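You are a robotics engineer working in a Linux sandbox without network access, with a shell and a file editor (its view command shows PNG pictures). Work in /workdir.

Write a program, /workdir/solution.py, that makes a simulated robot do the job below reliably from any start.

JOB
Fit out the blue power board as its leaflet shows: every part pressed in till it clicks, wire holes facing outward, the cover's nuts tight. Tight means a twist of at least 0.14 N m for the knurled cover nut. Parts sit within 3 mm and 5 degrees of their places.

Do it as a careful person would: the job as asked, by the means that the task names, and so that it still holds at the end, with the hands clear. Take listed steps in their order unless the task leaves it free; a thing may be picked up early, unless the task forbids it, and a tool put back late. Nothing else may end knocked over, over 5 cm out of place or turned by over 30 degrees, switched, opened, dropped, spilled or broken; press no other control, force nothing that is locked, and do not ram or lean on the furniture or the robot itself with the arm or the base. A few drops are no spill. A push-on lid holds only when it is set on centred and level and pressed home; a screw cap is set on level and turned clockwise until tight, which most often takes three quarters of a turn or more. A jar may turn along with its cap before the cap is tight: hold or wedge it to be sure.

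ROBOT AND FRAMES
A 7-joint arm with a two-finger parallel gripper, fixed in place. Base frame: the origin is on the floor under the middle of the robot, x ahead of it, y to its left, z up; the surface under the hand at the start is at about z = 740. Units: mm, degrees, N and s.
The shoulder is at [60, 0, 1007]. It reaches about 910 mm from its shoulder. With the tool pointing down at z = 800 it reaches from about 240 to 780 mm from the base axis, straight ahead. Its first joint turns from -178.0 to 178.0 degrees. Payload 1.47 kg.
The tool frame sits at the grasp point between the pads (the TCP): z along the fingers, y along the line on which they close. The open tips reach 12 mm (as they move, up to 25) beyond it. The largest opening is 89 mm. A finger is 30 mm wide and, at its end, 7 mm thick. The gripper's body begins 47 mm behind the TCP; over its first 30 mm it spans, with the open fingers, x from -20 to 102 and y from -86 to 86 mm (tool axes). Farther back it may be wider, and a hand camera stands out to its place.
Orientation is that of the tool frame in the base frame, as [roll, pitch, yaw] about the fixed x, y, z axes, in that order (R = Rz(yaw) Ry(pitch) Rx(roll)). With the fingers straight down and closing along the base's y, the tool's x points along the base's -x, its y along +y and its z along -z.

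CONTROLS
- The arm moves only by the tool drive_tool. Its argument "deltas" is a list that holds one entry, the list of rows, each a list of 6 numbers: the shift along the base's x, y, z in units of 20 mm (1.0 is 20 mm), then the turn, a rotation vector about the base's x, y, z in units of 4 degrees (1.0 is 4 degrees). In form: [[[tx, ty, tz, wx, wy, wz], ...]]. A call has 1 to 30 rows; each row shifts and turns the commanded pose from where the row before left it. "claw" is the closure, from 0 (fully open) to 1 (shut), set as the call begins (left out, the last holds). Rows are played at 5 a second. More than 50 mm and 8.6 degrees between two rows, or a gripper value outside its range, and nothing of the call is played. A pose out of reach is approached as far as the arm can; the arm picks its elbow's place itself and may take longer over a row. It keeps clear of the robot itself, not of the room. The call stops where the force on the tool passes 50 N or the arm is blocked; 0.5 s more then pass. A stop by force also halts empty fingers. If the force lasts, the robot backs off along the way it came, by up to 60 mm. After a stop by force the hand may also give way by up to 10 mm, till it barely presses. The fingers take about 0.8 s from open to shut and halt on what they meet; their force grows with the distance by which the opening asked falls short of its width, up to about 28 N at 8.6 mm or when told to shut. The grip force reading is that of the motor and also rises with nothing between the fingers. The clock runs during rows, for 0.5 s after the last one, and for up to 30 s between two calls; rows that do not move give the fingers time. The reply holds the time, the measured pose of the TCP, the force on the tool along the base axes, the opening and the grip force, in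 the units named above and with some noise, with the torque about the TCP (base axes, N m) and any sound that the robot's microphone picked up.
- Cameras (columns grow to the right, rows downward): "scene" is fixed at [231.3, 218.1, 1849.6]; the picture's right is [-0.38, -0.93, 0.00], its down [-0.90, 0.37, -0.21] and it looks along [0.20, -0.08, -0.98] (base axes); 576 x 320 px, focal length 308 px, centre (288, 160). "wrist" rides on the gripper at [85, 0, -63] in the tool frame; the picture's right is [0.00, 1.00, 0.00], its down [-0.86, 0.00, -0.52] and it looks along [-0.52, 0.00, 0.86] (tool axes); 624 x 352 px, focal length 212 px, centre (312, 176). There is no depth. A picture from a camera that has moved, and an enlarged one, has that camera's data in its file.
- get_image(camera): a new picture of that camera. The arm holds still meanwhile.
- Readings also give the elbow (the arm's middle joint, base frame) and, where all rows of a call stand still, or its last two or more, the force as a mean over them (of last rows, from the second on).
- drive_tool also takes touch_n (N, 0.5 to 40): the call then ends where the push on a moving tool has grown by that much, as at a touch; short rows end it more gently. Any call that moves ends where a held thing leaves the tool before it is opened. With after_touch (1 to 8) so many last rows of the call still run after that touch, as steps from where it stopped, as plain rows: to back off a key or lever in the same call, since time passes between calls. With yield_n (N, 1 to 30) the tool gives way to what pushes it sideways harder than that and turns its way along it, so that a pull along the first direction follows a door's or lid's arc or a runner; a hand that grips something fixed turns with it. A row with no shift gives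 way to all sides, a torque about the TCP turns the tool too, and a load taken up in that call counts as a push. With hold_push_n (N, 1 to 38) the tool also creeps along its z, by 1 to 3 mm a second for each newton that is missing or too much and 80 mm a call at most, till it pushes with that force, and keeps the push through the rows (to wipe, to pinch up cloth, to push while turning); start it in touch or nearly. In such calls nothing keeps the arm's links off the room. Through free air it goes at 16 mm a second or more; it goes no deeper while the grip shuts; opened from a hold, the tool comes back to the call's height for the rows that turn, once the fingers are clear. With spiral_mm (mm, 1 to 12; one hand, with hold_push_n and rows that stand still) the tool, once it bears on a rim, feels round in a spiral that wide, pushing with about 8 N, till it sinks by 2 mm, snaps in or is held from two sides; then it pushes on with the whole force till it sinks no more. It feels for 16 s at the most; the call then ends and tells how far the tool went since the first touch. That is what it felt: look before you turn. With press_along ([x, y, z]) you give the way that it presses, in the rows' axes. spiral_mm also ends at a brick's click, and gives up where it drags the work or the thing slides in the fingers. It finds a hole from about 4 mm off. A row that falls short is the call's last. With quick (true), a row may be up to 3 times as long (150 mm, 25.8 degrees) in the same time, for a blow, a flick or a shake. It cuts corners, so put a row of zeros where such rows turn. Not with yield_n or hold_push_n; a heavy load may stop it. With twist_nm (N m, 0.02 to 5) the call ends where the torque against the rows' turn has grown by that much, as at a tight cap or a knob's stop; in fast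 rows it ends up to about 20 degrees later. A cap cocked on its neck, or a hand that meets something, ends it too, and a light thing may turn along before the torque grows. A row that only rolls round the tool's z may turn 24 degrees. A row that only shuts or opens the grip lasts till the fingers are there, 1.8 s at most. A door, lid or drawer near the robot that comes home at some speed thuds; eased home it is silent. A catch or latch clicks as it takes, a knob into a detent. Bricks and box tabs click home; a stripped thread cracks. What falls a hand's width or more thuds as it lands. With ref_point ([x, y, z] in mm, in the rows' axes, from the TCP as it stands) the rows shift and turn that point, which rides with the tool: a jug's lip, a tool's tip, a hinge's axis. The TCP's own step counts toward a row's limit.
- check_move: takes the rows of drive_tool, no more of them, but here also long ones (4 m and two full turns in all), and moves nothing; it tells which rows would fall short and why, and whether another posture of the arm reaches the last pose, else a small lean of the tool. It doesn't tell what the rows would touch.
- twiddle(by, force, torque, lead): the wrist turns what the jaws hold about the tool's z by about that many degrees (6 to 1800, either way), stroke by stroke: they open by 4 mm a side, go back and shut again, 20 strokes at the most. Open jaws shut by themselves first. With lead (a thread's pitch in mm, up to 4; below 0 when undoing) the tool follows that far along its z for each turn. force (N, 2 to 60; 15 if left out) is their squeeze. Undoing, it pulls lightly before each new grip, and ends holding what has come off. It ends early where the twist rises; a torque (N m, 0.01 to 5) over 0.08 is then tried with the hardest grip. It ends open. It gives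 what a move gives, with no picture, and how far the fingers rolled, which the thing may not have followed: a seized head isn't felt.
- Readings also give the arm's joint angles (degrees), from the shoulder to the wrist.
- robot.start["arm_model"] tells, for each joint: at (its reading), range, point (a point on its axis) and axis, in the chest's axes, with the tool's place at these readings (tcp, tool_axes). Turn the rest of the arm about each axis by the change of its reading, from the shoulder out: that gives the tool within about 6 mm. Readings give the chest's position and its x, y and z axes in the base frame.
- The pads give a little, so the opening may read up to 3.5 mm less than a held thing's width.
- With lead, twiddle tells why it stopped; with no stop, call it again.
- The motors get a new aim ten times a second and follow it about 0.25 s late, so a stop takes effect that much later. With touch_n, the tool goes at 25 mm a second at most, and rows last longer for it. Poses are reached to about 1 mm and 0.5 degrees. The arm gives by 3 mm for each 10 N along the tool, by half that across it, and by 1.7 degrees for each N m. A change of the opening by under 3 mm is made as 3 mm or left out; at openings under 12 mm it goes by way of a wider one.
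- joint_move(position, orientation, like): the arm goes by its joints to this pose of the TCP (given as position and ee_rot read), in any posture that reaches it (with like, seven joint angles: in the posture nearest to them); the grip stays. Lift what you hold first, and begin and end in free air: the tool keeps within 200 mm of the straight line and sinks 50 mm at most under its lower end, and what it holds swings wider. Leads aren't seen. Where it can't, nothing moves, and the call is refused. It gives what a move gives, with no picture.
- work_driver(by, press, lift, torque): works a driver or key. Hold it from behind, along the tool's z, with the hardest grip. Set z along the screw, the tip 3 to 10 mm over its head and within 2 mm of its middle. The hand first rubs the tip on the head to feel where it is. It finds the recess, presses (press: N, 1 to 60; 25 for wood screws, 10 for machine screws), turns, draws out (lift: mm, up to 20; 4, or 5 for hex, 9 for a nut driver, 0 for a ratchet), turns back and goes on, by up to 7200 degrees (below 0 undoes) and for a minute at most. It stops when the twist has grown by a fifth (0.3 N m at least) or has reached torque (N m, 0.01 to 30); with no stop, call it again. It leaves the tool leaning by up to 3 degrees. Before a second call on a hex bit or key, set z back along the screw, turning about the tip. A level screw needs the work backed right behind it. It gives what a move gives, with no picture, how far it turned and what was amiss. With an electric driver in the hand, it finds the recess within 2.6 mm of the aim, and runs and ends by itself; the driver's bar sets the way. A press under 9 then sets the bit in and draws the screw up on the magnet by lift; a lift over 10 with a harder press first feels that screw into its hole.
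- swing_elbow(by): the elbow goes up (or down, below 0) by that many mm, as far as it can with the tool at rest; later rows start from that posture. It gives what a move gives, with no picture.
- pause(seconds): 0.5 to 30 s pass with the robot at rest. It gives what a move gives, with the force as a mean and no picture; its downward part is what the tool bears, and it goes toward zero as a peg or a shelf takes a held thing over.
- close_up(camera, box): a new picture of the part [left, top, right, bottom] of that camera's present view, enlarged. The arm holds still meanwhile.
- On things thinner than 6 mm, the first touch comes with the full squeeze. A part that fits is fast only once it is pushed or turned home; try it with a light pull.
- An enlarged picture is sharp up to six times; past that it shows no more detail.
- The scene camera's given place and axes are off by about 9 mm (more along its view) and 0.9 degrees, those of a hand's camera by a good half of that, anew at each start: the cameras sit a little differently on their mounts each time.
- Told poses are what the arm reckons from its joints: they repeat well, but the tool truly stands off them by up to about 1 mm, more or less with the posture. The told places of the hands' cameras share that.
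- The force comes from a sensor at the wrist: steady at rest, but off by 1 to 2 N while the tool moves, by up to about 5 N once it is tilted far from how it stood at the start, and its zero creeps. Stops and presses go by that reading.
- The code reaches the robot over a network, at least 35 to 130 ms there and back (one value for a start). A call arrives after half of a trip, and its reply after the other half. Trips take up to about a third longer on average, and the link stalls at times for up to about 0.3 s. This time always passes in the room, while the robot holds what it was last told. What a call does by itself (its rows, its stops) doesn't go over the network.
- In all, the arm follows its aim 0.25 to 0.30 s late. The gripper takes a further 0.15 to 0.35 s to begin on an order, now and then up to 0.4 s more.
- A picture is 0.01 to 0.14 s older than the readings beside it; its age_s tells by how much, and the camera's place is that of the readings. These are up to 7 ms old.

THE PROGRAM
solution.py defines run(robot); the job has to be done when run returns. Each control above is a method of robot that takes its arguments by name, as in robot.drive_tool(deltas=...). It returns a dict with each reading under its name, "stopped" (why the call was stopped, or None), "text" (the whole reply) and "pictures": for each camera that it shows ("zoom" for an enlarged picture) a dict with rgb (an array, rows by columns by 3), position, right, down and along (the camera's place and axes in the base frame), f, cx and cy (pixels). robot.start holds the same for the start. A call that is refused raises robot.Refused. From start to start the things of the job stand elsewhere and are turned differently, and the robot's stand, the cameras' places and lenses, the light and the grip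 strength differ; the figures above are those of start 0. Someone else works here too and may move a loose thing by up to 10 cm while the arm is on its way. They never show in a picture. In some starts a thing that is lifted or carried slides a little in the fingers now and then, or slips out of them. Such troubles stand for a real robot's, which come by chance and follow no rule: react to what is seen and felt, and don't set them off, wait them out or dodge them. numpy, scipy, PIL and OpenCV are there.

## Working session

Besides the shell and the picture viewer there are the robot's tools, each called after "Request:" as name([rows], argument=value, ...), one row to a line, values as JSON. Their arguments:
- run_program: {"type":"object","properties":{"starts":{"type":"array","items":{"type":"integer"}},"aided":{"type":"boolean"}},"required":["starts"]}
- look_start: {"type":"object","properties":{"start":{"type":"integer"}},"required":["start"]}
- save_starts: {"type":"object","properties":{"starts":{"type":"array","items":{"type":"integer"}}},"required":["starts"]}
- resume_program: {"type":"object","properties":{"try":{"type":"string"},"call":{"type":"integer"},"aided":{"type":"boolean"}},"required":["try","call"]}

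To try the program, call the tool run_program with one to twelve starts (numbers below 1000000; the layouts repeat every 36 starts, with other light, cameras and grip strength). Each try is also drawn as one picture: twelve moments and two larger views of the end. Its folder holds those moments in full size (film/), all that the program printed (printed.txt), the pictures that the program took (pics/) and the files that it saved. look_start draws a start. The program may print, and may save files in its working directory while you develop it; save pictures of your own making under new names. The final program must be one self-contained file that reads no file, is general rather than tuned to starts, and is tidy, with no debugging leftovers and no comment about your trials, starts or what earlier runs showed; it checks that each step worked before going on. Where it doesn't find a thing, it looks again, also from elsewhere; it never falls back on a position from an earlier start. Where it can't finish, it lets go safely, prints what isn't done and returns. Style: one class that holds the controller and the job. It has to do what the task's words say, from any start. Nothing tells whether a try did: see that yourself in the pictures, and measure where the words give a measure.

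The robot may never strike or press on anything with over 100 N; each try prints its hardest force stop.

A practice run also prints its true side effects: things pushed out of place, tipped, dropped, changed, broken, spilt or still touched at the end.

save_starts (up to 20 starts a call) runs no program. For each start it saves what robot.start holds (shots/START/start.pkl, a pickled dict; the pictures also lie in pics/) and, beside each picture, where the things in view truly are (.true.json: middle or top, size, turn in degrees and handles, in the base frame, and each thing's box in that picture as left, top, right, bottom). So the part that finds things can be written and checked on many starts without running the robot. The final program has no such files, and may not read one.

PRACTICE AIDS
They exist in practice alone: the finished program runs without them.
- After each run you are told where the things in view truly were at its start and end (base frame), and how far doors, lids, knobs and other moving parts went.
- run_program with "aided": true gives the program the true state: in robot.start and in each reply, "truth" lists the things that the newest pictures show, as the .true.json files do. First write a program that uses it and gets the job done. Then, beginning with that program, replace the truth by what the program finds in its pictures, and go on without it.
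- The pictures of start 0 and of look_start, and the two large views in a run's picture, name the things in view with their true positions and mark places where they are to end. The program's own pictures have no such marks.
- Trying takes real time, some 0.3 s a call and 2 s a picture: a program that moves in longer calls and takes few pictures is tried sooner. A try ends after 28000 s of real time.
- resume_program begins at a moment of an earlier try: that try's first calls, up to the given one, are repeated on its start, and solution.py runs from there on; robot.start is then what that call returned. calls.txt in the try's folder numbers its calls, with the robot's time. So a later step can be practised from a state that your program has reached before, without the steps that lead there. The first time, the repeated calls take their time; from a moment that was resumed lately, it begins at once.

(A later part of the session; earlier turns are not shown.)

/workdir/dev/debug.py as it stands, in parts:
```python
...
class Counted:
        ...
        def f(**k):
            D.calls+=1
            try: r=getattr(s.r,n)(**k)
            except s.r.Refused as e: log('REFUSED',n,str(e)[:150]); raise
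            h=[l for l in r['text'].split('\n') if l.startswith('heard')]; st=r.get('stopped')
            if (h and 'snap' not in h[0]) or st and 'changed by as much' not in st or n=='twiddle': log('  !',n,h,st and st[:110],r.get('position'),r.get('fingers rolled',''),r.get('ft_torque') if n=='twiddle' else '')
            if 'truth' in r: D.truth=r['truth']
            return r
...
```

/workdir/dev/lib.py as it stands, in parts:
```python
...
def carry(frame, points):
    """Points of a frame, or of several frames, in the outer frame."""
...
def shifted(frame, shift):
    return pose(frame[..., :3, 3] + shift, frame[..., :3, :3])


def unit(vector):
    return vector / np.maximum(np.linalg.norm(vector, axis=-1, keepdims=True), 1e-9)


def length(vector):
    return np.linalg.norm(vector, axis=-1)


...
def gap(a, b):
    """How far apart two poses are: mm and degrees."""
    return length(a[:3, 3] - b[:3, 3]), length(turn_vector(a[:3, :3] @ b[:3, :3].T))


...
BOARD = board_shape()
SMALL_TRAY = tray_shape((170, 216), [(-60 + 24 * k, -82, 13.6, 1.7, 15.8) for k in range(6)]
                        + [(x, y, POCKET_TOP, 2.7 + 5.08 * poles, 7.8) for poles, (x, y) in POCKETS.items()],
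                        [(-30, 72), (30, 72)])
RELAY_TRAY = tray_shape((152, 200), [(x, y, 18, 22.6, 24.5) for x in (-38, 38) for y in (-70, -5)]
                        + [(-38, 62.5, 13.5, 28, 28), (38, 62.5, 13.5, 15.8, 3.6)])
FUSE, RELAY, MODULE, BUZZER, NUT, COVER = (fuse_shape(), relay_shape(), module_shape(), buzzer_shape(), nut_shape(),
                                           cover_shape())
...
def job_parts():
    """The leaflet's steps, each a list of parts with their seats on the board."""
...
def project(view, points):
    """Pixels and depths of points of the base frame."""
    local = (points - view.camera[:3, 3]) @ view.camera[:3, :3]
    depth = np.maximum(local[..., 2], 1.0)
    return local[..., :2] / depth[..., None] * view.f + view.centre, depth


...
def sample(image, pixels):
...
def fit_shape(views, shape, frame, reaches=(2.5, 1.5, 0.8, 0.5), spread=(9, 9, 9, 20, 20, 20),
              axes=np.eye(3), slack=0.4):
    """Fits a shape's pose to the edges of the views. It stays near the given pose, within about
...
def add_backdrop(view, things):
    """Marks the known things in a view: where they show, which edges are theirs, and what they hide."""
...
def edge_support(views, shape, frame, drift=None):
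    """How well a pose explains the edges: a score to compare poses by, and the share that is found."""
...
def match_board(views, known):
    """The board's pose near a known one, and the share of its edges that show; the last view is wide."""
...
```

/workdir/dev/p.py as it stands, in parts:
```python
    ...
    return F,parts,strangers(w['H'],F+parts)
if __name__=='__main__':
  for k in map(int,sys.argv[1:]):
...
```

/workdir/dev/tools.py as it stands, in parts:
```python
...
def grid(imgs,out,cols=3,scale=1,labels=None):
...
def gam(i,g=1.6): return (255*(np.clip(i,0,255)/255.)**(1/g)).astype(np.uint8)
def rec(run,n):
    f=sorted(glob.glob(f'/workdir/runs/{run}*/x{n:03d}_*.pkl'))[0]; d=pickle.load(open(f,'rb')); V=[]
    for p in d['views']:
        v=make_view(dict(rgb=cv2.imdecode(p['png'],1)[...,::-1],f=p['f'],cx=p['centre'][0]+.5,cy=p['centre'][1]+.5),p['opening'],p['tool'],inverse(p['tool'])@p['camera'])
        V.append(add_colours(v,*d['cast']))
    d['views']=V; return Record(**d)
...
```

```bash
cd /workdir; awk '/== purple fuse 1/,/== brown fuse 1/' runs/024_start27/printed.txt | grep -E "insp|drag|shoved|near|touch|fixture" | cut -c1-130; awk '/== blue fuse 1/,/== blue fuse 5/' runs/024_start12/printed.txt | grep -E "insp|drag|shoved|near|touch|fixture|grasp" | cut -c1-130; awk '/== purple fuse 1/,/== cover 1/' runs/024_start14/printed.txt | grep -E "insp|drag|shoved|near|touch|fixture|grasp" | cut -c1-130
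```

```text
[77 112s 193]   near small tray [0.2 0.1 0] [0 0 -0]
[77 112s 193] x002 insp purple fuse [530.7 -256.3 748.4] up [1 0.01 0.04] low 5.79 sc 129.28 0.76 0.89 lead 55.21 shade [0.33 0.56
[77 112s 198] drag purple fuse [0 20 0] [0 22 0] tilt 39 [-0.1 1 0.1]
[86 134s 215]   touch False [1.1 0 0.5] [0.3 0.1 0.1] zero [0.1 -0.2 0] 
[89 139s 222]   shoved to [530.7 -237 748.7]
[97 148s 233]   near small tray [0.2 0.4 0] [0 0 -0]
[97 148s 233] x003 insp purple fuse [531.1 -242.7 747.5] up [0.94 -0.18 0.29] low 2.99 sc 113.28 0.56 0.94 lead 26.72 shade [0.33 
[108 168s 253]   touch False [0.9 0.9 1.1] [-0.5 -0.1 1.2] zero [0.5 0 0.1] 
[124 189s 273]   near small tray [0.2 0.3 0] [0 0 0]
[124 189s 273] x005 insp purple fuse [523.2 -248 748.3] up [1 -0.01 0.04] low 5.68 sc 141.12 0.76 0.9 lead 55.66 shade [0.33 0.56 
[124 189s 278] drag purple fuse [3.1 -11.6 0] [3.6 -13.5 0] tilt 39 [-0.1 1 0.1]
[129 205s 291]   touch False [0 0.5 0.7] [0.1 -0.2 0.3] zero [0.1 -0.2 -0.5] 
[132 209s 297]   shoved to [526.5 -260.2 748.7]
[142 219s 309]   near small tray [-0.1 -0.5 0] [0 0 -0.1]
[142 219s 310] x006 insp purple fuse [525.3 -258.9 747.5] up [1 0.01 0.03] low 4.8 sc 141.05 0.76 0.94 lead 53.92 shade [0.33 0.55
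[142 219s 320] drag purple fuse [-0 -36 0] [-0 -38 0] tilt 39 [-0.1 -1 0.1]
[150 246s 337]   touch False [-0.4 -1.3 0.3] [-0.5 -0.1 0.2] zero [0.6 -0.5 -0.4] 
[153 250s 343]   shoved to [525.3 -277.8 748.7]
[163 261s 352]   near small tray [0.2 0.5 0] [0 0 0]
[163 261s 352] x007 insp purple fuse [526 -279.9 748.5] up [1 -0 0.06] low 6.08 sc 142.57 0.78 0.92 lead 53.71 shade [0.32 0.55 0.
[163 261s 365] drag purple fuse [2.1 -7.7 0] [2.6 -9.7 0] tilt 39 [-0.1 1 0.1]
[171 288s 378]   touch False [0.3 -0.4 0.3] [0.1 0.1 0.2] zero [-0.2 -0.1 -0.3] 
[174 292s 380]   shoved to [528.2 -288.2 748.7]
[184 302s 389]   near small tray [-0.1 -0.6 0] [0 0 -0]
[184 302s 389] x008 insp purple fuse [527.3 -287.1 747.9] up [1 -0 0.04] low 5.37 sc 151.26 0.8 0.94 lead 60.08 shade [0.33 0.56 0
[184 302s 401] drag purple fuse [-0 -36 0] [-0 -41 0] tilt 39 [0.1 1 -0.1]
[192 326s 415]   touch False [0.4 -0.3 0.3] [0.3 -0.3 0] zero [-0.3 0.1 -0.2] 
[195 332s 422]   shoved to [527.3 -323 748.6]
[205 343s 431]   near small tray [-0.1 -0 0] [0 0 0]
[205 343s 431] x009 insp purple fuse [527.8 -324 748.4] up [1 -0.01 0.04] low 5.83 sc 145.61 0.78 0.93 lead 57.29 shade [0.33 0.58
[205 343s 443] drag purple fuse [-2.1 7.7 0] [-3.4 12.6 0] tilt 10 [0.5 0.9 0.2]
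[211 369s 457]   touch False [0.4 -0.3 0.6] [-0.1 0 0.5] zero [0.1 0 -0.4] 
[214 373s 462]   shoved to [526.2 -318 748.7]
[224 384s 472]   near small tray [0.3 0.5 0] [0 0 0.1]
[224 384s 472] x010 insp purple fuse [528.2 -321.2 748.7] up [1 0 0.05] low 6.24 sc 143.74 0.79 0.92 lead 58.01 shade [0.33 0.58 0
[237 405s 490]   touch True [0.6 0.8 1.9] [-0 0.1 0.2] zero [0.1 0 -0.2] 
[251 424s 506]   near small tray [0.3 -1.1 0] [0 0 -0.1]
[251 424s 507] x012 insp purple fuse [528.2 -325.4 748.2] up [1 0 0.05] low 5.77 sc 144.15 0.78 0.93 lead 55.96 shade [0.33 0.58 0
[251 424s 511] drag purple fuse [-0 -32 0] [-0 -37 0] tilt 39 [0.1 -1 -0.1]
[259 440s 522]   touch False [-0.5 0.2 0.4] [0.2 0.1 0.6] zero [0.5 -0.1 -0.3] 
[262 446s 526]   shoved to [528.2 -358 748.6]
[272 456s 534]   near small tray [0.1 -0.6 0] [0 0 -0.1]
[272 456s 534] x013 insp purple fuse [527.2 -356.6 742.4] up [1 0.01 0.04] low -0.22 sc 130.11 0.77 0.82 lead 58.49 shade [0.33 0.
[285 477s 550]   touch True [-0.1 0.2 1] [0.1 0.2 0.3] zero [0.1 0 -0.1] 
[303 512s 587]   touch True [-0.1 -0.3 10.9] [-1.4 1.1 -1.4] zero [1.8 -1.5 2.5] 
[320 534s 608]   near small tray [-0.2 -0.2 0] [0 0 -0]
[320 534s 608] x018 insp orange fuse [482.5 -309.7 748.9] up [1 0.01 0.06] low 6.45 sc 111.72 0.79 0.83 lead 47.72 shade [0.59 -0.
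[320 534s 614] drag orange fuse [-24 0 0] [-29 0 0] tilt 10 [-1 0 -0]
[325 551s 623]   touch True [0 -0.5 3] [-0.2 0.3 -0.2] zero [0.4 -0.3 -0.1] 
[328 556s 627]   shoved to [458.3 -309.7 748.6]
[335 563s 632]   near small tray [-0.4 -0.4 0] [0 0 -0.1]
[335 563s 633] x019 insp orange fuse [462.9 -310.2 742.8] up [1 -0.03 0.08] low 0.13 sc 91.53 0.64 0.76 lead 21.57 shade [0.58 -0.
[335 563s 639] drag orange fuse [-9.3 -34.8 0] [-9.8 -36.7 0] tilt 10 [0 1 0.2]
[344 584s 651]   touch True [0 0.7 0.9] [0.3 -0.4 0.6] zero [0.1 0.2 -0.4] 
[347 590s 655]   shoved to [453.4 -345.5 743]
[356 600s 664] x020 insp orange fuse [456.2 -342.8 742.3] up [1 0.01 0.06] low -0.14 sc 117.87 0.74 0.81 lead 44.23 shade [0.58 -0
[369 625s 679]   touch True [0.3 -0.3 1.4] [0 -0 0.1] zero [0.4 0.1 -0.6] 
[383 643s 695]   touch False [0.4 0.2 -0.5] [-0.2 -0.3 0.3] zero [0.4 0.2 -0.5] 
[395 658s 705] x024 insp orange fuse [323.1 -339 742.3] up [1 0 0.05] low -0.19 sc 125.92 0.79 0.78 lead 75.19 shade [0.6 -0.77 0.
[405 682s 719]   touch True [0 0.2 1.2] [-0.4 -0.1 0.5] zero [0.9 0.5 -0.1] 
[423 704s 743]   touch True [0.7 -0 8.5] [0.3 -0.1 0.8] zero [0.2 0.3 -0.4] 
[559 764s 841] x040 insp blue fuse [717 -132.1 742.6] up [1 0 0.04] low 0.09 sc 120.75 0.72 0.86 lead 63.16 shade [-0.4 0.46 0.31]
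[559 764s 842] grasp blue fuse [L 34.8 risk 8.6 tilt 8 w 19 30.4 jaws [0 1 -0]]
[559 764s 845] drag blue fuse [6.2 23.2 0] [8.8 32.8 0] tilt 10 [-0.9 -0.5 0.1]
[566 779s 852]   touch False [0.2 -0.5 0.9] [0.1 0.2 1.1] zero [-0.2 -0.1 0.2] 
[569 782s 854]   shoved to [717 -132.1 742.7]
[579 793s 863] x041 insp blue fuse [717.2 -131.5 742.1] up [1 0.01 0.03] low -0.53 sc 138.14 0.75 0.88 lead 69.13 shade [-0.5 0.5 
[579 793s 864] grasp blue fuse [L 37.2 risk 9.4 tilt 8 w 19 30.4 jaws [0 1 -0]]
[579 793s 866] drag blue fuse [6.2 23.2 0] [8.8 32.8 0] tilt 10 [-0.9 -0.5 0.1]
[585 807s 873]   touch False [0.4 -0 1.1] [0.3 0 1.1] zero [-0.1 -0.1 0.2] 
[588 810s 875]   shoved to [717.2 -131.5 742.6]
[598 821s 883] x042 insp blue fuse [716.9 -131.4 742.5] up [1 0.01 0.03] low -0.12 sc 135.74 0.73 0.88 lead 67.62 shade [-0.5 0.5 
[598 821s 885] grasp blue fuse [L 37.2 risk 9.4 tilt 8 w 19 30.4 jaws [0 1 -0]]
[609 838s 894]   touch False [-0.1 0.8 1.4] [-1 0.1 2.3] zero [-0.1 0 0.3] 
[623 857s 908] x044 insp blue fuse [713.4 -127.8 742.8] up [1 0.01 0.04] low 0.13 sc 133.91 0.74 0.85 lead 70.58 shade [-0.46 0.49
[623 857s 910] grasp blue fuse [L 16.6 risk 6.8 tilt 38 w 19 28.1 jaws [0 -1 0]]
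[636 878s 922]   touch True [-0.4 -0.6 1.2] [0 -0 0.3] zero [-0.2 0.1 0.2] 
[650 897s 941]   touch True [-0 0 0.8] [-0.1 -0.1 0.1] zero [-0.1 0.1 0.3] 
[847 1150s 1234]   near board [-0.2 0 0] [0 0 -0]
[847 1150s 1235] x061 insp blue fuse [413.7 143.7 764.5] up [0 -0.04 1] low 14.79 sc 42.37 0.64 0.62 lead 30.14 shade [-0.76 0.58 
[858 1165s 1246]   touch True [0.4 -0.2 4.5] [-0.2 -0.1 0.3] zero [-0.4 -0.5 0.4] 
[882 1193s 1281]   near board [0.1 -0 0] [0 0 -0]
[882 1193s 1282] x063 insp blue fuse [414 143.6 764.7] up [0 -0.03 1] low 15.04 sc 40.85 0.64 0.62 lead 29.72 shade [-0.77 0.58 -0
[891 1207s 1292]   touch True [-0.2 -0.6 4.4] [-0 -0.1 0.6] zero [-0.4 -0.5 0] 
[915 1235s 1327]   near board [0.1 0.2 0] [0 0 -0]
[915 1235s 1328] x065 insp blue fuse [414.4 144.1 764.3] up [0.04 0.06 1] low 14.43 sc 39.32 0.66 0.59 lead 31.36 shade [-0.73 0.5
[926 1250s 1340]   touch True [-0.1 -0.2 4.2] [0.1 0 0.1] zero [-0.4 -0.6 0.1] 
[944 1273s 1364] x066 insp yellow fuse [763.9 52.5 742.6] up [1 0.01 0.02] low -0.04 sc 153.23 0.79 0.9 lead 77.92 shade [0.16 -1.
[944 1273s 1366] grasp yellow fuse [L 15.9 risk 6.9 tilt 0 w 19 30.4 jaws [-0 1 -0]]
[956 1298s 1381]   touch True [0.4 -0.3 1.4] [-0.1 -0.2 0.1] zero [-0.4 -0.5 0.2] 
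[969 1318s 1403]   touch True [0.1 -0.1 1.7] [-0 0.1 0.1] zero [-0.5 -0.4 0.3] 
[982 1334s 1414] x070 insp yellow fuse [314.1 -349.2 742.3] up [1 -0 0.04] low -0.28 sc 142.17 0.76 0.87 lead 75.58 shade [0.13 -1
[982 1334s 1417] grasp yellow fuse [F 6.3 risk 4.7 tilt 67 w 19 29 jaws [0 -1 0]]
[997 1362s 1434]   touch True [-0.1 0.5 1] [0.1 -0.1 0] zero [-0.4 -0.3 0.1] 
[1014 1382s 1470]   touch True [-0.2 0 9] [0.1 0 0.1] zero [-0.3 -0.4 0] 
[1033 1406s 1506] grasp cover [F 1 risk 1 tilt 0 w 34 44 jaws [0 1 -0]]
[1043 1422s 1516]   touch False [0 0.1 -0.8] [0 0.1 0.1] zero [-0.4 -0.6 0] 
[1103 1488s 1583] grasp cover [F 1 risk 1 tilt 0 w 34 44 jaws [-0 1 0]]
[1113 1504s 1593]   touch False [-0.5 0.2 1] [0.1 -0.1 0.2] zero [-0.3 -0.5 0.1] 
[1132 1525s 1619]   touch True [0.7 -0 2] [-0.2 0 0.2] zero [-0.1 -0.6 -0.4] 
[1145 1542s 1638] x084 insp left nut [616.3 216.5 746.9] up [0 0.01 1] low 0.65 sc 135.2 0.81 0.77 lead 32.78 shade [0.21 -0.86 0.
[1145 1542s 1656] grasp left nut [F 1.6 risk 1.6 tilt 0 w 22 32 jaws [-1 -0.1 -0]]
[1156 1575s 1674]   touch False [0.5 -0.4 0.2] [0.1 0.1 -0.1] zero [-0.5 -0.4 0.1] 
[1171 1592s 1693]   touch True [-0.1 -0 13] [-0.1 -0.1 -0.1] zero [-0.4 -0.2 0] 
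[1214 1798s 1947] x090 insp right nut [480.8 -168.7 747.1] up [-0 0 1] low 0.86 sc 165.2 0.81 0.88 lead 37.36 shade [0.18 -0.81 0.
[1214 1798s 1962] grasp right nut [F 1.6 risk 1.6 tilt 0 w 22 32 jaws [-0.2 -1 -0]]
[1222 1826s 1982]   touch False [-0 0.4 -0.2] [0.1 0.1 0.1] zero [-0.2 -0.4 0.3] 
[1239 1843s 2007]   touch True [0.4 0.5 14.3] [-0 0 -0] zero [0 -0.5 0] 
[1287 2061s 2342]   near relay tray [0.2 -0.3 0] [0 0 0.1]
[1287 2061s 2343] x096 insp black relay [493.5 415.6 760.5] up [1 0.01 -0.01] low 6.13 sc 126.95 0.67 0.51 lead 15.9 shade [-0.01 
[1287 2061s 2345] grasp black relay [F 3.8 risk 1.6 tilt 60 w 28 38.2 jaws [0 -1 -0]]
[1297 2082s 2357]   touch False [0.7 -0.4 -0.3] [0 0 -0.1] zero [0.1 -0.4 0.4] 
[1316 2104s 2385]   touch True [-0.5 0 14.8] [-0.1 -0 0.1] zero [0 -0.4 -0.1] 
[1329 2118s 2411]   touch True [0.3 0.4 12.1] [1.4 1.7 0.2] zero [0 -0.4 -0.2] 
[1346 2139s 2443] x102 insp grey relay [334.7 263.1 754.5] up [1 -0.01 -0] low 0.42 sc 373.94 0.63 0.83 lead 17.18 shade [-0.06 0.
[1346 2139s 2444] grasp grey relay [F 3.6 risk 1.5 tilt 60 w 28 38.2 jaws [0 -1 0]]
[1353 2156s 2454]   touch False [-0.3 -0 0.5] [-0.1 -0.2 0.1] zero [0 -0.4 0.2] 
[1370 2178s 2487]   touch True [0.5 -0 11] [0.2 -0.2 -0.3] zero [-0.1 -0.4 -0.2] 
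[1390 2202s 2524] x107 insp yellow relay [600.2 291.4 754] up [1 0 0] low -0.05 sc 445.01 0.74 0.91 lead 28.38 shade [0.15 -1.39 0
[1390 2202s 2525] grasp yellow relay [F 5.7 risk 3.5 tilt 60 w 28 43.2 jaws [-0 -1 -0]]
[1402 2222s 2538]   touch False [0 -0.2 -0.5] [-0.1 0.1 -0.1] zero [0.1 -0.3 0.3] 
[1420 2243s 2574]   touch True [-0.1 -0.8 14.4] [0.2 -0.1 -0.1] zero [-0.1 -0.4 -0.2] 
[1442 2270s 2614] x112 insp teal relay [729.8 284.6 753.6] up [1 0.02 0] low -0.63 sc 432.88 0.64 0.89 lead 21.16 shade [-0.92 -0 
[1442 2270s 2614] grasp teal relay [S 6.1 risk 1 tilt 52 w 28 38.4 jaws [-0 -1 0]]
[1450 2286s 2625]   touch False [-0.5 0.1 0.2] [-0.2 0.1 0.1] zero [0.4 -0.4 0.3] 
[1467 2308s 2649]   touch True [0.2 0.3 2.8] [0 -0 -0] zero [0.1 -0.5 -0.1] 
[1477 2319s 2659] x116 insp teal relay [340.4 323.8 757.9] up [0.02 -0 1] low -0.22 sc 366.88 0.71 0.84 lead 25.56 shade [-0.99 0.
[1477 2319s 2662] grasp teal relay [F 0.6 risk 0.6 tilt 1 w 28 38.1 jaws [-0 1 -0]]
[1488 2337s 2675]   touch False [-0.2 -0.4 -0.7] [-0.1 0 0.1] zero [0.2 -0.4 0.2] 
[1505 2356s 2705]   touch True [0 -0.9 12] [0.4 0.1 0.5] zero [0.2 -0.4 -0.1] 
[1528 2387s 2744] x121 insp buzzer [628.4 558.4 750.1] up [-0.01 0.01 1] low -0.47 sc 182.17 0.79 0.87 lead 25.88 shade [-0.01 -0.
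[1528 2387s 2745] grasp buzzer [S 5.7 risk 1.2 tilt 23 w 23.5 33.5 jaws [-0.5 -0.9 0]]
[1539 2404s 2755]   touch False [-0.4 0.1 -0.6] [-0.3 0.3 -0.5] zero [0.5 -0.5 0.2] 
[1558 2429s 2776]   touch True [0.2 0.3 1.7] [0 0.1 0.2] zero [0.4 -0.3 0] 
[1569 2442s 2785] x125 insp buzzer [343.2 318.3 750.1] up [0 -0.48 0.88] low 0.53 sc 168.78 0.65 0.88 lead 23.44 shade [-0.03 0 -1
[1569 2442s 2789] grasp buzzer [F 2.2 risk 2.2 tilt 29 w 23.5 33.5 jaws [0.9 0.5 -0]]
[1582 2468s 2802]   touch True [-0.1 -0.1 0.9] [-0.1 -0.1 0.5] zero [0.5 -0.4 0.1] 
[1596 2487s 2820]   touch True [0 0 2.8] [0.2 -0 0.7] zero [0.4 -0.4 0] 
[1613 2510s 2845] x130 insp module [533.5 544.4 754.3] up [-0 0.02 1] low 0.03 sc 293.73 0.38 0.68 lead 48.99 shade [-0.07 0.03 -0
[1613 2510s 2846] grasp module [F 0.6 risk 0.6 tilt 0 w 40 50.4 jaws [0 1 -0]]
[1624 2529s 2856]   touch False [-0.5 -0.2 -1.3] [0 0 -0.1] zero [0.6 -0.3 0.2] 
[1644 2553s 2890]   touch True [-0.1 0.2 8.5] [-0 -0.6 0.3] zero [0.7 -0.4 -0.7] 
[1665 2581s 2932] x135 insp 6 pole terminal [745.6 -153.4 748] up [0 1 -0] low 0.43 sc 318.13 0.67 0.94 lead 61.83 shade [-0.79 -0
[1665 2581s 2933] grasp 6 pole terminal [L 10 risk 1 tilt 0 w 34.3 44.3 jaws [1 -0 0]]
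[1676 2598s 2944]   touch False [-0.5 -0.1 -1] [0 -0.1 0.1] zero [0.6 -0.3 0.1] 
[1694 2622s 2967]   touch True [0 -0.4 0.7] [0.1 0.1 0.3] zero [0.6 -0.5 0] 
[1706 2635s 2979] x139 insp 6 pole terminal [383.6 310.9 747.9] up [0.01 1 -0.01] low 0.16 sc 338.53 0.72 0.95 lead 61.12 shade [-
[1706 2635s 2980] grasp 6 pole terminal [F 5.4 risk 3.7 tilt 67 w 34.3 44.4 jaws [1 0 -0]]
[1718 2654s 2992]   touch False [-0.7 0.1 0.7] [-0.6 0 0.9] zero [1.1 -0.3 -0.1] 
[1733 2675s 3014]   touch True [0.2 0.2 9.6] [0.2 0 0.1] zero [0.5 -0.2 0] 
[1752 2698s 3047]   near small tray [0.1 -0.2 0] [0 0 -0.1]
[1752 2698s 3048] x144 insp 2 pole terminal [517.8 -78.1 753.7] up [1 0 -0] low 6.71 sc 165.15 0.74 0.96 lead 32.22 shade [-0.8 -0
[1752 2698s 3049] grasp 2 pole terminal [F 10.5 risk 6.8 tilt 64 w 15 25 jaws [0 -1 -0]]
[1761 2717s 3060]   touch False [0.1 0.8 0.4] [-0.3 0.5 -0.4] zero [0.9 -0.7 0.8] 
[1820 2789s 3139] x148 insp 2 pole terminal [412.1 -88.7 747.8] up [0.01 -1 -0.01] low 0.14 sc 167.35 0.68 0.93 lead 29.45 shade [
[1820 2789s 3141] grasp 2 pole terminal [L 10 risk 1 tilt 0 w 14 24.1 jaws [1 0 -0]]
[1831 2810s 3154]   touch False [0.1 -0.2 0.2] [-0.1 0 0.3] zero [0.8 -0.5 -0.1] 
[1845 2829s 3172]   touch True [-0.4 -0.2 1.4] [0.2 0 0.1] zero [0.6 -0.2 0.1] 
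[1858 2845s 3184] x152 insp 2 pole terminal [315.3 -347.7 747.8] up [-0 -1 0] low 0.33 sc 158.85 0.65 0.91 lead 32.23 shade [-0.76
[1858 2845s 3186] grasp 2 pole terminal [F 4.1 risk 2.2 tilt 64 w 14 24 jaws [-1 0 0]]
[1871 2869s 3200]   touch False [1.1 -0 0.5] [0 -0.2 0] zero [0.6 -0.1 0] 
[1890 2891s 3223]   touch True [-0.5 -0.5 10.1] [-0 -0.1 0.1] zero [0.7 -0.4 0] 
[1903 2904s 3247]   touch True [-0.3 0.2 9.4] [-2.4 -1.3 1.2] zero [0.8 -0.5 0] 
[1916 2918s 3271]   touch True [-0.2 0.1 10.3] [-0.1 0.1 0.2] zero [0.6 -0.4 0.2] 
[1927 2930s 3297]   touch True [0.5 -0 9.8] [-0.1 0.1 0.5] zero [0.6 -0.5 0.1] 
[1941 2945s 3323]   touch True [-0.2 -0.1 10.1] [0.3 -0.1 0.2] zero [0.2 -0.4 0.2] 
[1954 2958s 3342]   touch True [-0.3 -0.2 8.9] [-0.2 0 0.1] zero [0.6 -0.3 0.2] 
[1972 2980s 3370] x162 insp 4 pole terminal [422.3 -32.9 748.1] up [-0 1 -0.02] low 0.44 sc 221.46 0.71 0.91 lead 41.51 shade [-0.
[1972 2980s 3371] grasp 4 pole terminal [F 7.8 risk 3.4 tilt 60 w 24.1 34.1 jaws [1 0 -0]]
[1979 2996s 3380]   touch False [0.3 0.2 0.9] [0.2 -0.1 1.9] zero [0.2 -0.5 0.2] 
[2003 3028s 3410]   touch True [0.9 0.2 2.4] [-0.2 0.1 0.1] zero [0.5 -0.6 0.1] 
[2057 3091s 3471] fixture board [403.4 142.9] 2.1 [-2.3 -3.2 0] [0 0 0.4]
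[2063 3099s 3479] x169 insp 4 pole terminal [341.7 323.8 748.1] up [-0 1 -0.01] low 0.41 sc 234.63 0.72 0.9 lead 43.55 shade [-0.7
[2063 3099s 3480] grasp 4 pole terminal [F 5.4 risk 2.7 tilt 67 w 24.1 34.2 jaws [1 0 -0]]
[2077 3123s 3497]   touch True [0.8 -0.3 0.9] [0.4 0.3 0.3] zero [0.1 -0.9 0] 
[2094 3144s 3525]   touch True [0.6 0.1 8.7] [0 0.1 0.2] zero [0.4 -0.4 0.1] 
[2112 3166s 3564] x174 insp 3 pole terminal [345.3 -53.8 748.1] up [0 1 -0.02] low 0.39 sc 190.36 0.7 0.9 lead 34.24 shade [-0.8 -
[2112 3166s 3565] grasp 3 pole terminal [F 5.4 risk 3.7 tilt 67 w 19 29.1 jaws [1 0 -0]]
[2124 3190s 3582]   touch True [0.2 0 1.2] [-0.1 0 0.3] zero [0.6 -0.6 0.2] 
[2141 3211s 3613]   touch True [-0.4 0.1 2.8] [-0.1 0 0.7] zero [0.6 -0.4 0] 
[2156 3230s 3645] x179 insp 5 pole terminal [389.3 19.5 747.9] up [-0.01 1 -0.02] low 0.14 sc 277.93 0.76 0.94 lead 60.41 shade [-
[2156 3230s 3646] grasp 5 pole terminal [F 7.8 risk 6.1 tilt 67 w 29.2 41.8 jaws [1 0 -0]]
[2169 3255s 3662]   touch True [-0.2 0.5 0.7] [-0.1 0.1 0.3] zero [0.7 -0.6 0.3] 
[2184 3274s 3678] x181 insp 5 pole terminal [392.9 34.3 747.8] up [0.01 1 -0.01] low 0.14 sc 295.01 0.71 0.94 lead 57.64 shade [-0
[2184 3274s 3679] grasp 5 pole terminal [L 10 risk 1 tilt 0 w 29.2 39.3 jaws [1 -0 0]]
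[2191 3288s 3688]   touch False [0.4 -0.7 -0.3] [0.1 -0.1 -0.1] zero [0.6 -0.4 0.3] 
[2208 3311s 3711]   touch True [-0.1 -0.1 1.1] [-0.7 -0.1 0.3] zero [1.3 -0.4 0] 
[2221 3327s 3722] x185 insp 5 pole terminal [307.8 356.2 747.4] up [-0.01 1 -0] low -0.2 sc 286.71 0.7 0.93 lead 56.37 shade [-0.8
[2221 3327s 3724] grasp 5 pole terminal [F 5.9 risk 4.2 tilt 67 w 29.2 39.3 jaws [1 0 -0]]
[2231 3345s 3734]   touch True [0.3 0.1 1] [-0.1 0.1 0.2] zero [0.6 -0.4 0.1] 
[2251 3369s 3761]   touch True [0.2 0.3 3.5] [0.1 0 0.2] zero [0.5 0 0] 
[730 972s 1095]   near small tray [-0 0.2 0] [0 0 -0.1]
[730 972s 1096] x058 insp purple fuse [648 -67.1 746.7] up [0.89 -0.46 0.05] low 0.17 sc 99.19 0.67 0.86 lead 46.84 shade [0.28 0.
[730 972s 1097] grasp purple fuse [L 36.2 risk 9.1 tilt 38 w 18.9 28.4 jaws [-0 0 1]]
[730 972s 1098] drag purple fuse [7.2 27 0] [8.5 31.9 0] tilt 10 [0 1 -0.2]
[737 991s 1111]   touch True [0.2 0.1 0.8] [-0 -0.1 0.2] zero [0.2 -0.4 0.5] 
[740 997s 1115]   shoved to [655.4 -39.4 746.7]
[750 1006s 1125] x059 insp purple fuse [652.2 -61.9 742.8] up [1 -0.03 0.04] low -0.01 sc 118.06 0.69 0.87 lead 68.77 shade [0.3 0
[756 1013s 1131]   near small tray [-0.2 -0.6 0] [0 0 -0.1]
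[756 1013s 1132] x060 insp purple fuse [652.3 -61.7 743.1] up [1 -0.01 0.03] low 0.46 sc 104.28 0.68 0.81 lead 60.14 shade [0.28 0
[756 1013s 1134] grasp purple fuse [L 42.4 risk 11.1 tilt 0 w 18.9 32.5 jaws [-0 -0 1]]
[756 1013s 1136] drag purple fuse [34.8 9.3 0] [36.7 9.8 0] tilt 10 [0.5 0.9 -0.2]
[763 1031s 1145]   touch False [0.2 0.3 0.5] [0.2 0 0.9] zero [0.2 -0.5 0.4] 
[766 1035s 1147]   shoved to [658.1 -60.1 742.7]
[776 1045s 1155]   near small tray [-0.2 -0.3 0] [0 0 -0]
[776 1045s 1155] x061 insp purple fuse [658.1 -62.5 742.7] up [1 -0.01 0.03] low -0.04 sc 114.68 0.7 0.84 lead 60.73 shade [0.28 0
[776 1045s 1157] grasp purple fuse [L 42.4 risk 11.1 tilt 0 w 18.9 32.5 jaws [-0 -0 1]]
[789 1068s 1170]   touch True [0.1 -0.7 1.5] [-0.1 0 0.5] zero [0.2 -0.5 0.2] 
[803 1086s 1183]   near small tray [0.4 -0.3 0] [0 0 -0.3]
[803 1086s 1183] x063 insp purple fuse [662.2 -63.2 742] up [1 -0 0.09] low -0.44 sc 109.56 0.62 0.87 lead 61.19 shade [0.32 0.57 
[803 1086s 1185] grasp purple fuse [L 39.1 risk 10 tilt 0 w 18.9 28.1 jaws [0 -0 -1]]
[803 1086s 1188] drag purple fuse [34.8 9.3 0] [36.7 9.8 0] tilt 21 [-0.4 0.9 -0.3]
[811 1107s 1199]   touch False [-0.1 0.1 0.7] [-0.2 -0.1 1] zero [0.4 -0.5 0.4] 
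[814 1113s 1202]   shoved to [696.3 -54.1 742.8]
[824 1125s 1211]   near small tray [-0 0.1 0] [0 0 0]
[824 1125s 1212] x064 insp purple fuse [692 -64.5 742.4] up [1 -0.01 0.04] low -0.26 sc 116.17 0.65 0.85 lead 61.44 shade [0.3 0.5
[824 1125s 1214] grasp purple fuse [L 34.5 risk 8.5 tilt 0 w 18.9 29 jaws [-0 0 1]]
[833 1143s 1224]   touch True [0.1 -0 2.7] [-0.1 -0.1 0.3] zero [0.4 -0.6 0.2] 
[848 1163s 1244]   touch False [0.4 0.5 0.6] [0.1 0.1 0.5] zero [0.5 -0.7 0.3] 
[859 1176s 1253] x068 insp purple fuse [348.1 -314.8 742.4] up [1 0 0.05] low -0.11 sc 116.59 0.71 0.84 lead 62.49 shade [0.29 0.5
[859 1176s 1255] grasp purple fuse [F 6.2 risk 4.5 tilt 64 w 19 29 jaws [0 -1 0]]
[873 1199s 1269]   touch True [-0.4 0.4 1.2] [-0.2 -0 0.3] zero [0.5 -0.4 0.2] 
[890 1219s 1295]   touch True [0.6 0.5 8.4] [0.2 0.2 -0] zero [0.8 -1 0.6] 
```

```bash
cd /workdir/dev; cat > t.py <<'E'
from tools import *
ims=[];L=[]
for run,ns in (('024_start27',range(2,20)),('024_start12',range(39,46)),('024_start14',range(58,66))):
  for n in ns:
    if not glob.glob(f'/workdir/runs/{run}/x{n:03d}_insp.pkl'): continue
    d=rec(run,n); v=max(d.views,key=lambda v:unit(v.camera[:3,3]-d.got[:3,3])[2])
    c=carry(d.got,FUSE.middle); g=np.stack(np.meshgrid(np.linspace(40,-40,250),np.linspace(40,-40,250),indexing='ij'),-1); P=np.concatenate([g+c[:2],np.full((250,250,1),748.)],-1)
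    ims.append(sample(gam(v.rgb,1.3),project(v,P)[0])); L.append(f'{run[9:]} {n} {d.name[:4]}')
grid(ims,'/tmp/a.png',6,1,L)
E
python3 t.py
```

```text
(no output)
```

View /tmp/a.png

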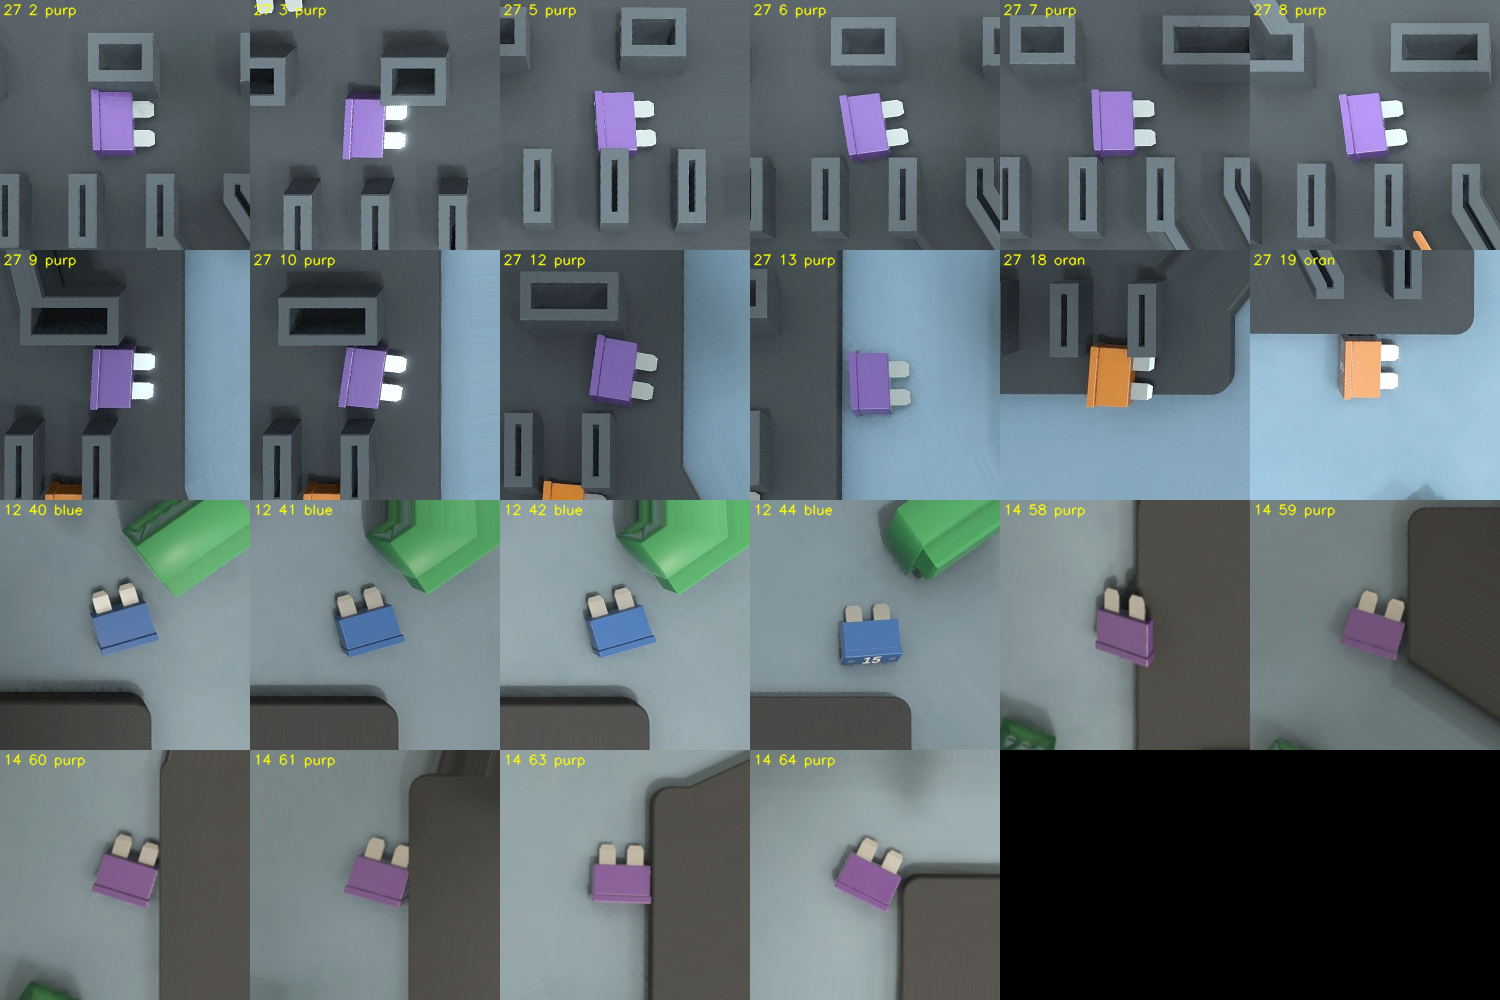

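```bash
cd /workdir; awk '/x152 insp/,/x169 insp/' runs/024_start12/printed.txt | grep -E "board|held|push" | cut -c1-150; grep -h " board \[" runs/024_start*/printed.txt | grep -v -E "near|fixture" | awk '{print $NF}' | sort -n | head -20 | tr '\n' ' '; cd dev; cat > t.py <<'E'
from tools import *
ims=[]
for n in (156,167):
    if not glob.glob(f'/workdir/runs/024_start12/x{n:03d}_board.jpg'): print(n,'no'); continue
    ims.append(cv2.imread(glob.glob(f'/workdir/runs/024_start12/x{n:03d}_board.jpg')[0])[...,::-1])
print([f[-14:] for f in sorted(glob.glob('/workdir/runs/024_start12/x1[56]*_board.jpg'))])
if ims: grid(ims,'/tmp/a.png',1,1)
E
python3 t.py
```

```text
[1876 2874s 3204] x154 held [-0.3 0 -0.3] [-0 0 0] 0.7
[1882 2883s 3214] x155 held [-0.1 0.1 -0.1] [0.1 0 0.1] 0.71
[1883 2883s 3215] x156 board [1.9 2.7 0.3] [0 0 -0] 0.42
[1894 2896s 3234]   push 9.0:3 9.0:8 9.0:14 no snap 9 [-0.2 -0.3 1.1]
[1896 2897s 3236] x157 held [-0 0 0] [0.1 0 0] 0.72
[1907 2909s 3257]   push 8.3:5 8.2:11 8.1:13 no snap 6.3 [-1.9 -1.8 -0.1]
[1909 2910s 3260] x158 held [-0 -0 -0] [0.1 0 0] 0.71
[1921 2924s 3286]   push 9.2:3 9.2:8 9.1:13 9.1:18 no snap 9.2 [-0.8 0.2 3.3]
[1923 2925s 3288] x159 held [-0 -0 -0.1] [0.1 -0 0] 0.71
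[1932 2936s 3311]   push 8.9:3 8.8:8 8.8:13 8.7:19 no snap 8.9 [-1 0 3.5]
[1934 2937s 3313] x160 held [-0 0 0] [0 0 0.1] 0.67
[1945 2949s 3332]   push 9.1:3 9.1:8 9.1:13 no snap 9.1 [0.2 -0.1 0.9]
[1947 2950s 3334] x161 held [0 -0 0] [0.1 0 0] 0.73
[1962 2968s 3360]   push 8.0:3 5.0:2 2.9:0 2.6:4 2.6:8 2.4:14 SNAP 1.4 [-1 0.8 1.3]
[1984 3001s 3384] x164 held [-0.2 -0.1 -0.1] [-0.1 0.1 -0] 0.69
[1989 3009s 3392] x165 held [0.1 -0 0.1] [0.1 -0 -0.1] 0.6
[1990 3009s 3393] x166 board NONE 0.1
4 pole terminal: the board isn't where it was
[1995 3019s 3402] x167 held [-0.2 -0 -0.1] [-0.1 0.1 0] 0.72
[2057 3091s 3471] fixture board [403.4 142.9] 2.1 [-2.3 -3.2 0] [0 0 0.4]
0.37 0.41 0.42 0.44 0.44 0.45 0.46 0.48 0.5 0.52 0.53 0.53 0.53 0.54 0.54 0.55 0.55 0.56 0.56 0.56 167 no
['x156_board.jpg', 'x166_board.jpg']
```

```bash
cd /workdir/dev; cat > t.py <<'E'
from tools import *
ims=[]
for n in (156,166):
    ims.append(cv2.imread(glob.glob(f'/workdir/runs/024_start12/x{n:03d}_board.jpg')[0])[...,::-1])
grid(ims,'/tmp/a.png',1,1)
E
python3 t.py; sed -n '/^def likely_shifts/,/^def fit_fixture/p' lib.py | tail -8; grep -n "x1[0-9]*.* board \[" ../runs/024_start12/printed.txt | tail -9
```

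```text
        field = sample(cv2.GaussianBlur(field, (0, 0), blur), pixels)
        total = total + np.sum(field * np.c_[way[:, 1] ** 2 - way[:, 0] ** 2, -2 * way[:, 0] * way[:, 1]], (1, 2))
    total = total.reshape(len(line), -1)
    tops = np.where(total >= ndimage.maximum_filter(total, 3), total, -np.inf).ravel()
    return shifted(frame, shifts[np.argsort(-tops)[:count]])


def fit_fixture(views, shape, frame, radius=14, spread=FLAT):
347:[1413 2235s 2558] x111 board [-1.6 -0.2 -0] [0 0 0.1] 0.56
371:[1498 2348s 2691] x120 board [0.5 -0.2 0.3] [0 0 0.3] 0.67
395:[1591 2480s 2813] x129 board [0.4 -0.6 0.3] [0 0 0.2] 0.69
408:[1637 2544s 2874] x134 board [0.8 -0.4 0.3] [0 0 0.3] 0.67
432:[1729 2669s 3007] x143 board [1.2 -2 -0] [0 0 0.2] 0.58
467:[1883 2883s 3215] x156 board [1.9 2.7 0.3] [0 0 -0] 0.42
511:[2087 3135s 3513] x173 board [1.2 -2 0.2] [0 0 0] 0.59
524:[2134 3202s 3597] x178 board [1.4 -1.6 0] [0 0 0.2] 0.55
556:[2244 3360s 3750] x189 board [0.9 -1 0.2] [0 0 -0] 0.63
```

View /tmp/a.png

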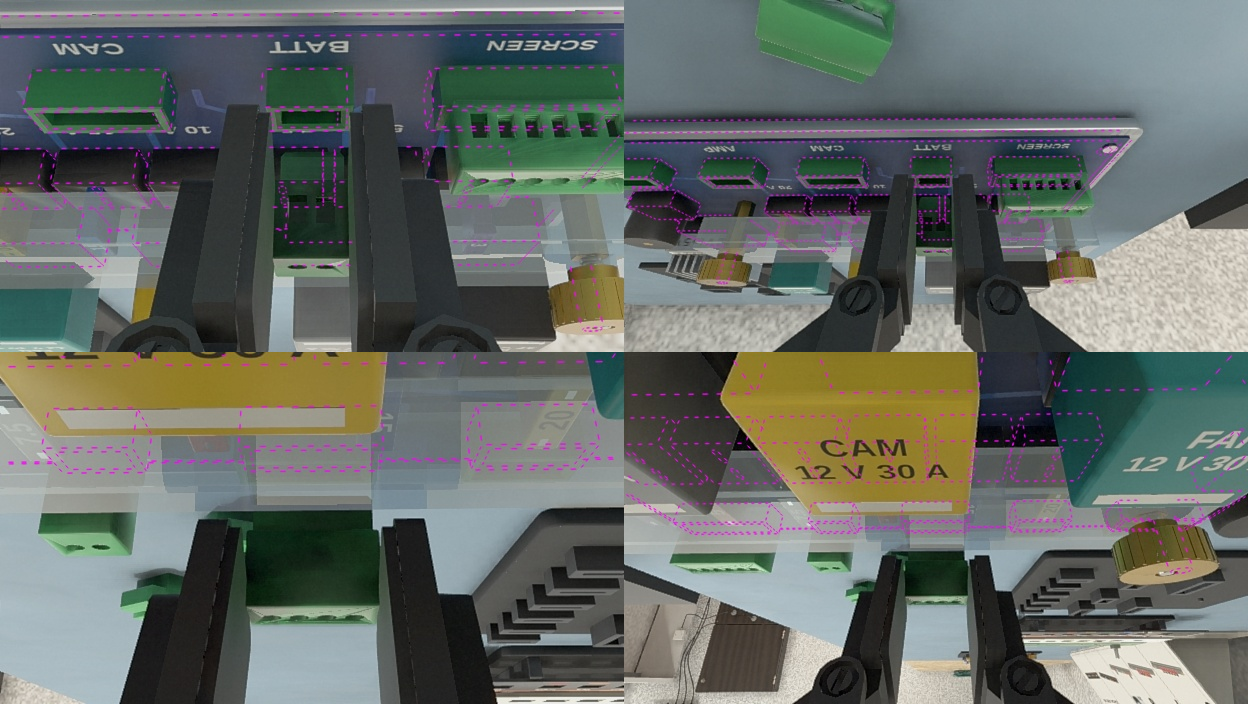

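```bash
cd /workdir/dev; export OMP_NUM_THREADS=1 OPENBLAS_NUM_THREADS=1; cat > q.py <<'E'
from p import *
parts={p.name:p for s in job_parts() for p in s}
FX={'board':BOARD,'small tray':SMALL_TRAY,'relay tray':RELAY_TRAY}
def things(d,*no): return [Record(name=k,shape=FX.get(k) or parts[k].shape,frame=f,colour=parts[k].colour if k in parts else None) for k,f in d.things.items() if k not in no and f is not None]
if __name__=='__main__':
  for f in sorted(glob.glob('/workdir/runs/024*/x*_board.pkl')):
    run=f.split('/')[-2]; n=int(f.split('/')[-1][1:4]); d=rec(run,n); V=d.views
    for v in V: add_backdrop(v,things(d,'board')); v.screens.append((v.tool@d.hold,parts[d.part].shape.boxes))
    t=time.time(); a,sa=match_board(V,d.prior); t=time.time()-t
    fits=[]
    for s in [shifted(d.prior,(x,y,0)) for x in (-2.5,0,2.5) for y in (-4,-2,0,2,4)]:
        g,_=fit_shape(V,BOARD,s,(1.6,1,.7,.5),(1.5,1.5,.4,.2,.2,1.5),slack=.05); fits.append((g,edge_support(V,BOARD,g)[1]))
    b,sb=max(fits,key=lambda f:f[1]-.012*gap(f[0],d.prior)[0])
    sc=edge_support(V,BOARD,b); whole=sc[0]/max(sc[1]-.3,1e-3)
    if length((a-b)[:2,3])>.5 or sb<.5 or whole<250: print(run[4:],n,d.part,(a-d.prior)[:3,3],round(sa,2),(b-d.prior)[:3,3],round(sb,2),round(whole),round(t,1))
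E
python3 q.py
```

```text
start12 39 red fuse [ 1.   -0.07  0.69] 0.7 [ 1.5  -0.03  0.61] 0.64 1552 0.2
start12 52 blue fuse [-0.42  0.22  1.22] 0.67 [-0.91  0.1   0.93] 0.61 1621 0.2
start12 74 yellow fuse [-0.44 -0.33  0.91] 0.65 [ 0.29 -0.17  0.48] 0.47 1568 0.3
start12 94 right nut [ 0.86 -0.76  0.52] 0.69 [ 0.71 -0.19  0.12] 0.5 1122 0.2
start12 106 grey relay [-1.12 -0.33  0.56] 0.7 [-2.38 -0.22 -0.02] 0.6 744 0.2
start12 143 6 pole terminal [ 1.4  -2.08 -0.05] 0.56 [ 0.04  2.05 -0.01] 0.61 59 0.2
start12 156 2 pole terminal [2.15 2.86 0.46] 0.46 [2.09 3.8  0.18] 0.47 1034 0.3
start12 166 4 pole terminal [-1.61 -2.78 -0.03] 0.22 [-2.1  -4.17  0.02] 0.26 -2009 0.2
start12 173 4 pole terminal [ 5.73 -2.61 -0.07] 0.55 [-0.28 -1.77  0.05] 0.62 219 0.2
start12 178 3 pole terminal [ 1.33 -1.55  0.01] 0.56 [ 1.89 -1.59  0.13] 0.49 243 0.2
start12 189 5 pole terminal [ 0.91 -0.49  0.08] 0.62 [ 0.73 -1.48  0.29] 0.63 427 0.2
start14 38 red fuse [-1.54  0.91 -0.03] 0.67 [-2.2   0.6  -0.12] 0.51 1392 0.2
start14 47 brown fuse [-1.9   1.01  0.8 ] 0.63 [-2.93  1.51  0.16] 0.47 1585 0.3
start14 57 orange fuse [-0.67  0.77  0.81] 0.6 [-1.49  0.36  0.58] 0.49 1653 0.3
start14 72 purple fuse [-0.59  1.14  1.08] 0.55 [-2.38  1.88  0.12] 0.42 1429 0.3
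start14 98 black relay [-0.12  0.31  0.39] 0.46 [-0.1   0.31  0.24] 0.45 1004 0.3
start14 142 buzzer [ 0.05 -1.15  0.15] 0.61 [-0.05 -0.64  0.  ] 0.55 661 0.2
start14 153 module [-1.09 -0.48 -0.02] 0.63 [-2.15 -0.66  0.03] 0.53 484 0.2
start14 174 2 pole terminal [ 1.77  0.11 -0.17] 0.65 [ 2.4   0.16 -0.13] 0.67 471 0.3
start14 192 3 pole terminal [-0.05  2.07  0.17] 0.44 [-0.04  2.04  0.16] 0.45 106 0.3
start14 201 5 pole terminal [ 0.08 -1.62  0.15] 0.68 [ 0.07 -1.02  0.12] 0.65 461 0.2
start27 17 purple fuse [-0.11 -0.97  0.25] 0.47 [-0.17 -1.25  0.13] 0.45 1252 0.3
start27 28 orange fuse [-0.04  1.38  0.91] 0.59 [0.23 1.22 0.72] 0.42 1282 0.2
start27 33 brown fuse [0.49 0.62 1.07] 0.63 [0.35 1.13 0.7 ] 0.55 1447 0.3
start27 62 yellow fuse [0.27 0.44 1.09] 0.64 [0.09 0.94 0.67] 0.56 1520 0.3
start27 72 left nut [ 0.04 -0.77  0.81] 0.65 [-0.09 -1.38  0.33] 0.6 1207 0.2
start27 99 yellow relay [-0.06  0.97  0.23] 0.59 [-0.04  1.77  0.11] 0.59 729 0.3
start27 104 teal relay [0.18 0.92 0.28] 0.52 [0.2  1.78 0.22] 0.49 998 0.3
start27 117 teal relay [ 0.01 -1.12  0.8 ] 0.66 [ 0.4  -1.76  0.24] 0.48 651 0.2
start27 135 module [-0.71 -0.11  0.25] 0.61 [ 0.24 -0.14  0.18] 0.38 472 0.2
start27 153 6 pole terminal [-1.49 -1.28  0.12] 0.62 [-2.46 -1.8  -0.03] 0.54 376 0.2
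start27 162 2 pole terminal [-1.75 -0.17  0.27] 0.49 [-2.23 -2.06  0.01] 0.49 37 0.2
start27 167 4 pole terminal [-0.12 -0.21 -0.  ] 0.4 [-2.47 -0.18  0.02] 0.54 68 0.2
start27 172 3 pole terminal [-1.91 -1.57  0.06] 0.45 [-2.03 -1.6   0.04] 0.46 169 0.2
start27 181 5 pole terminal [ 0.03 -0.53  0.15] 0.62 [-1.68 -0.5   0.23] 0.64 416 0.2
start3 109 teal relay [-0.34 -1.09  0.61] 0.59 [-0.27  0.21  0.01] 0.48 1027 0.3
start3 123 module [-0.43 -2.7   0.44] 0.64 [ 0.29 -3.6   0.14] 0.57 458 0.2
start3 144 4 pole terminal [-0.95  0.56  0.06] 0.56 [-2.05 -0.29 -0.05] 0.53 459 0.2
start3 149 3 pole terminal [-0.26  0.27  0.3 ] 0.53 [0.03 0.18 0.07] 0.47 430 0.2
```

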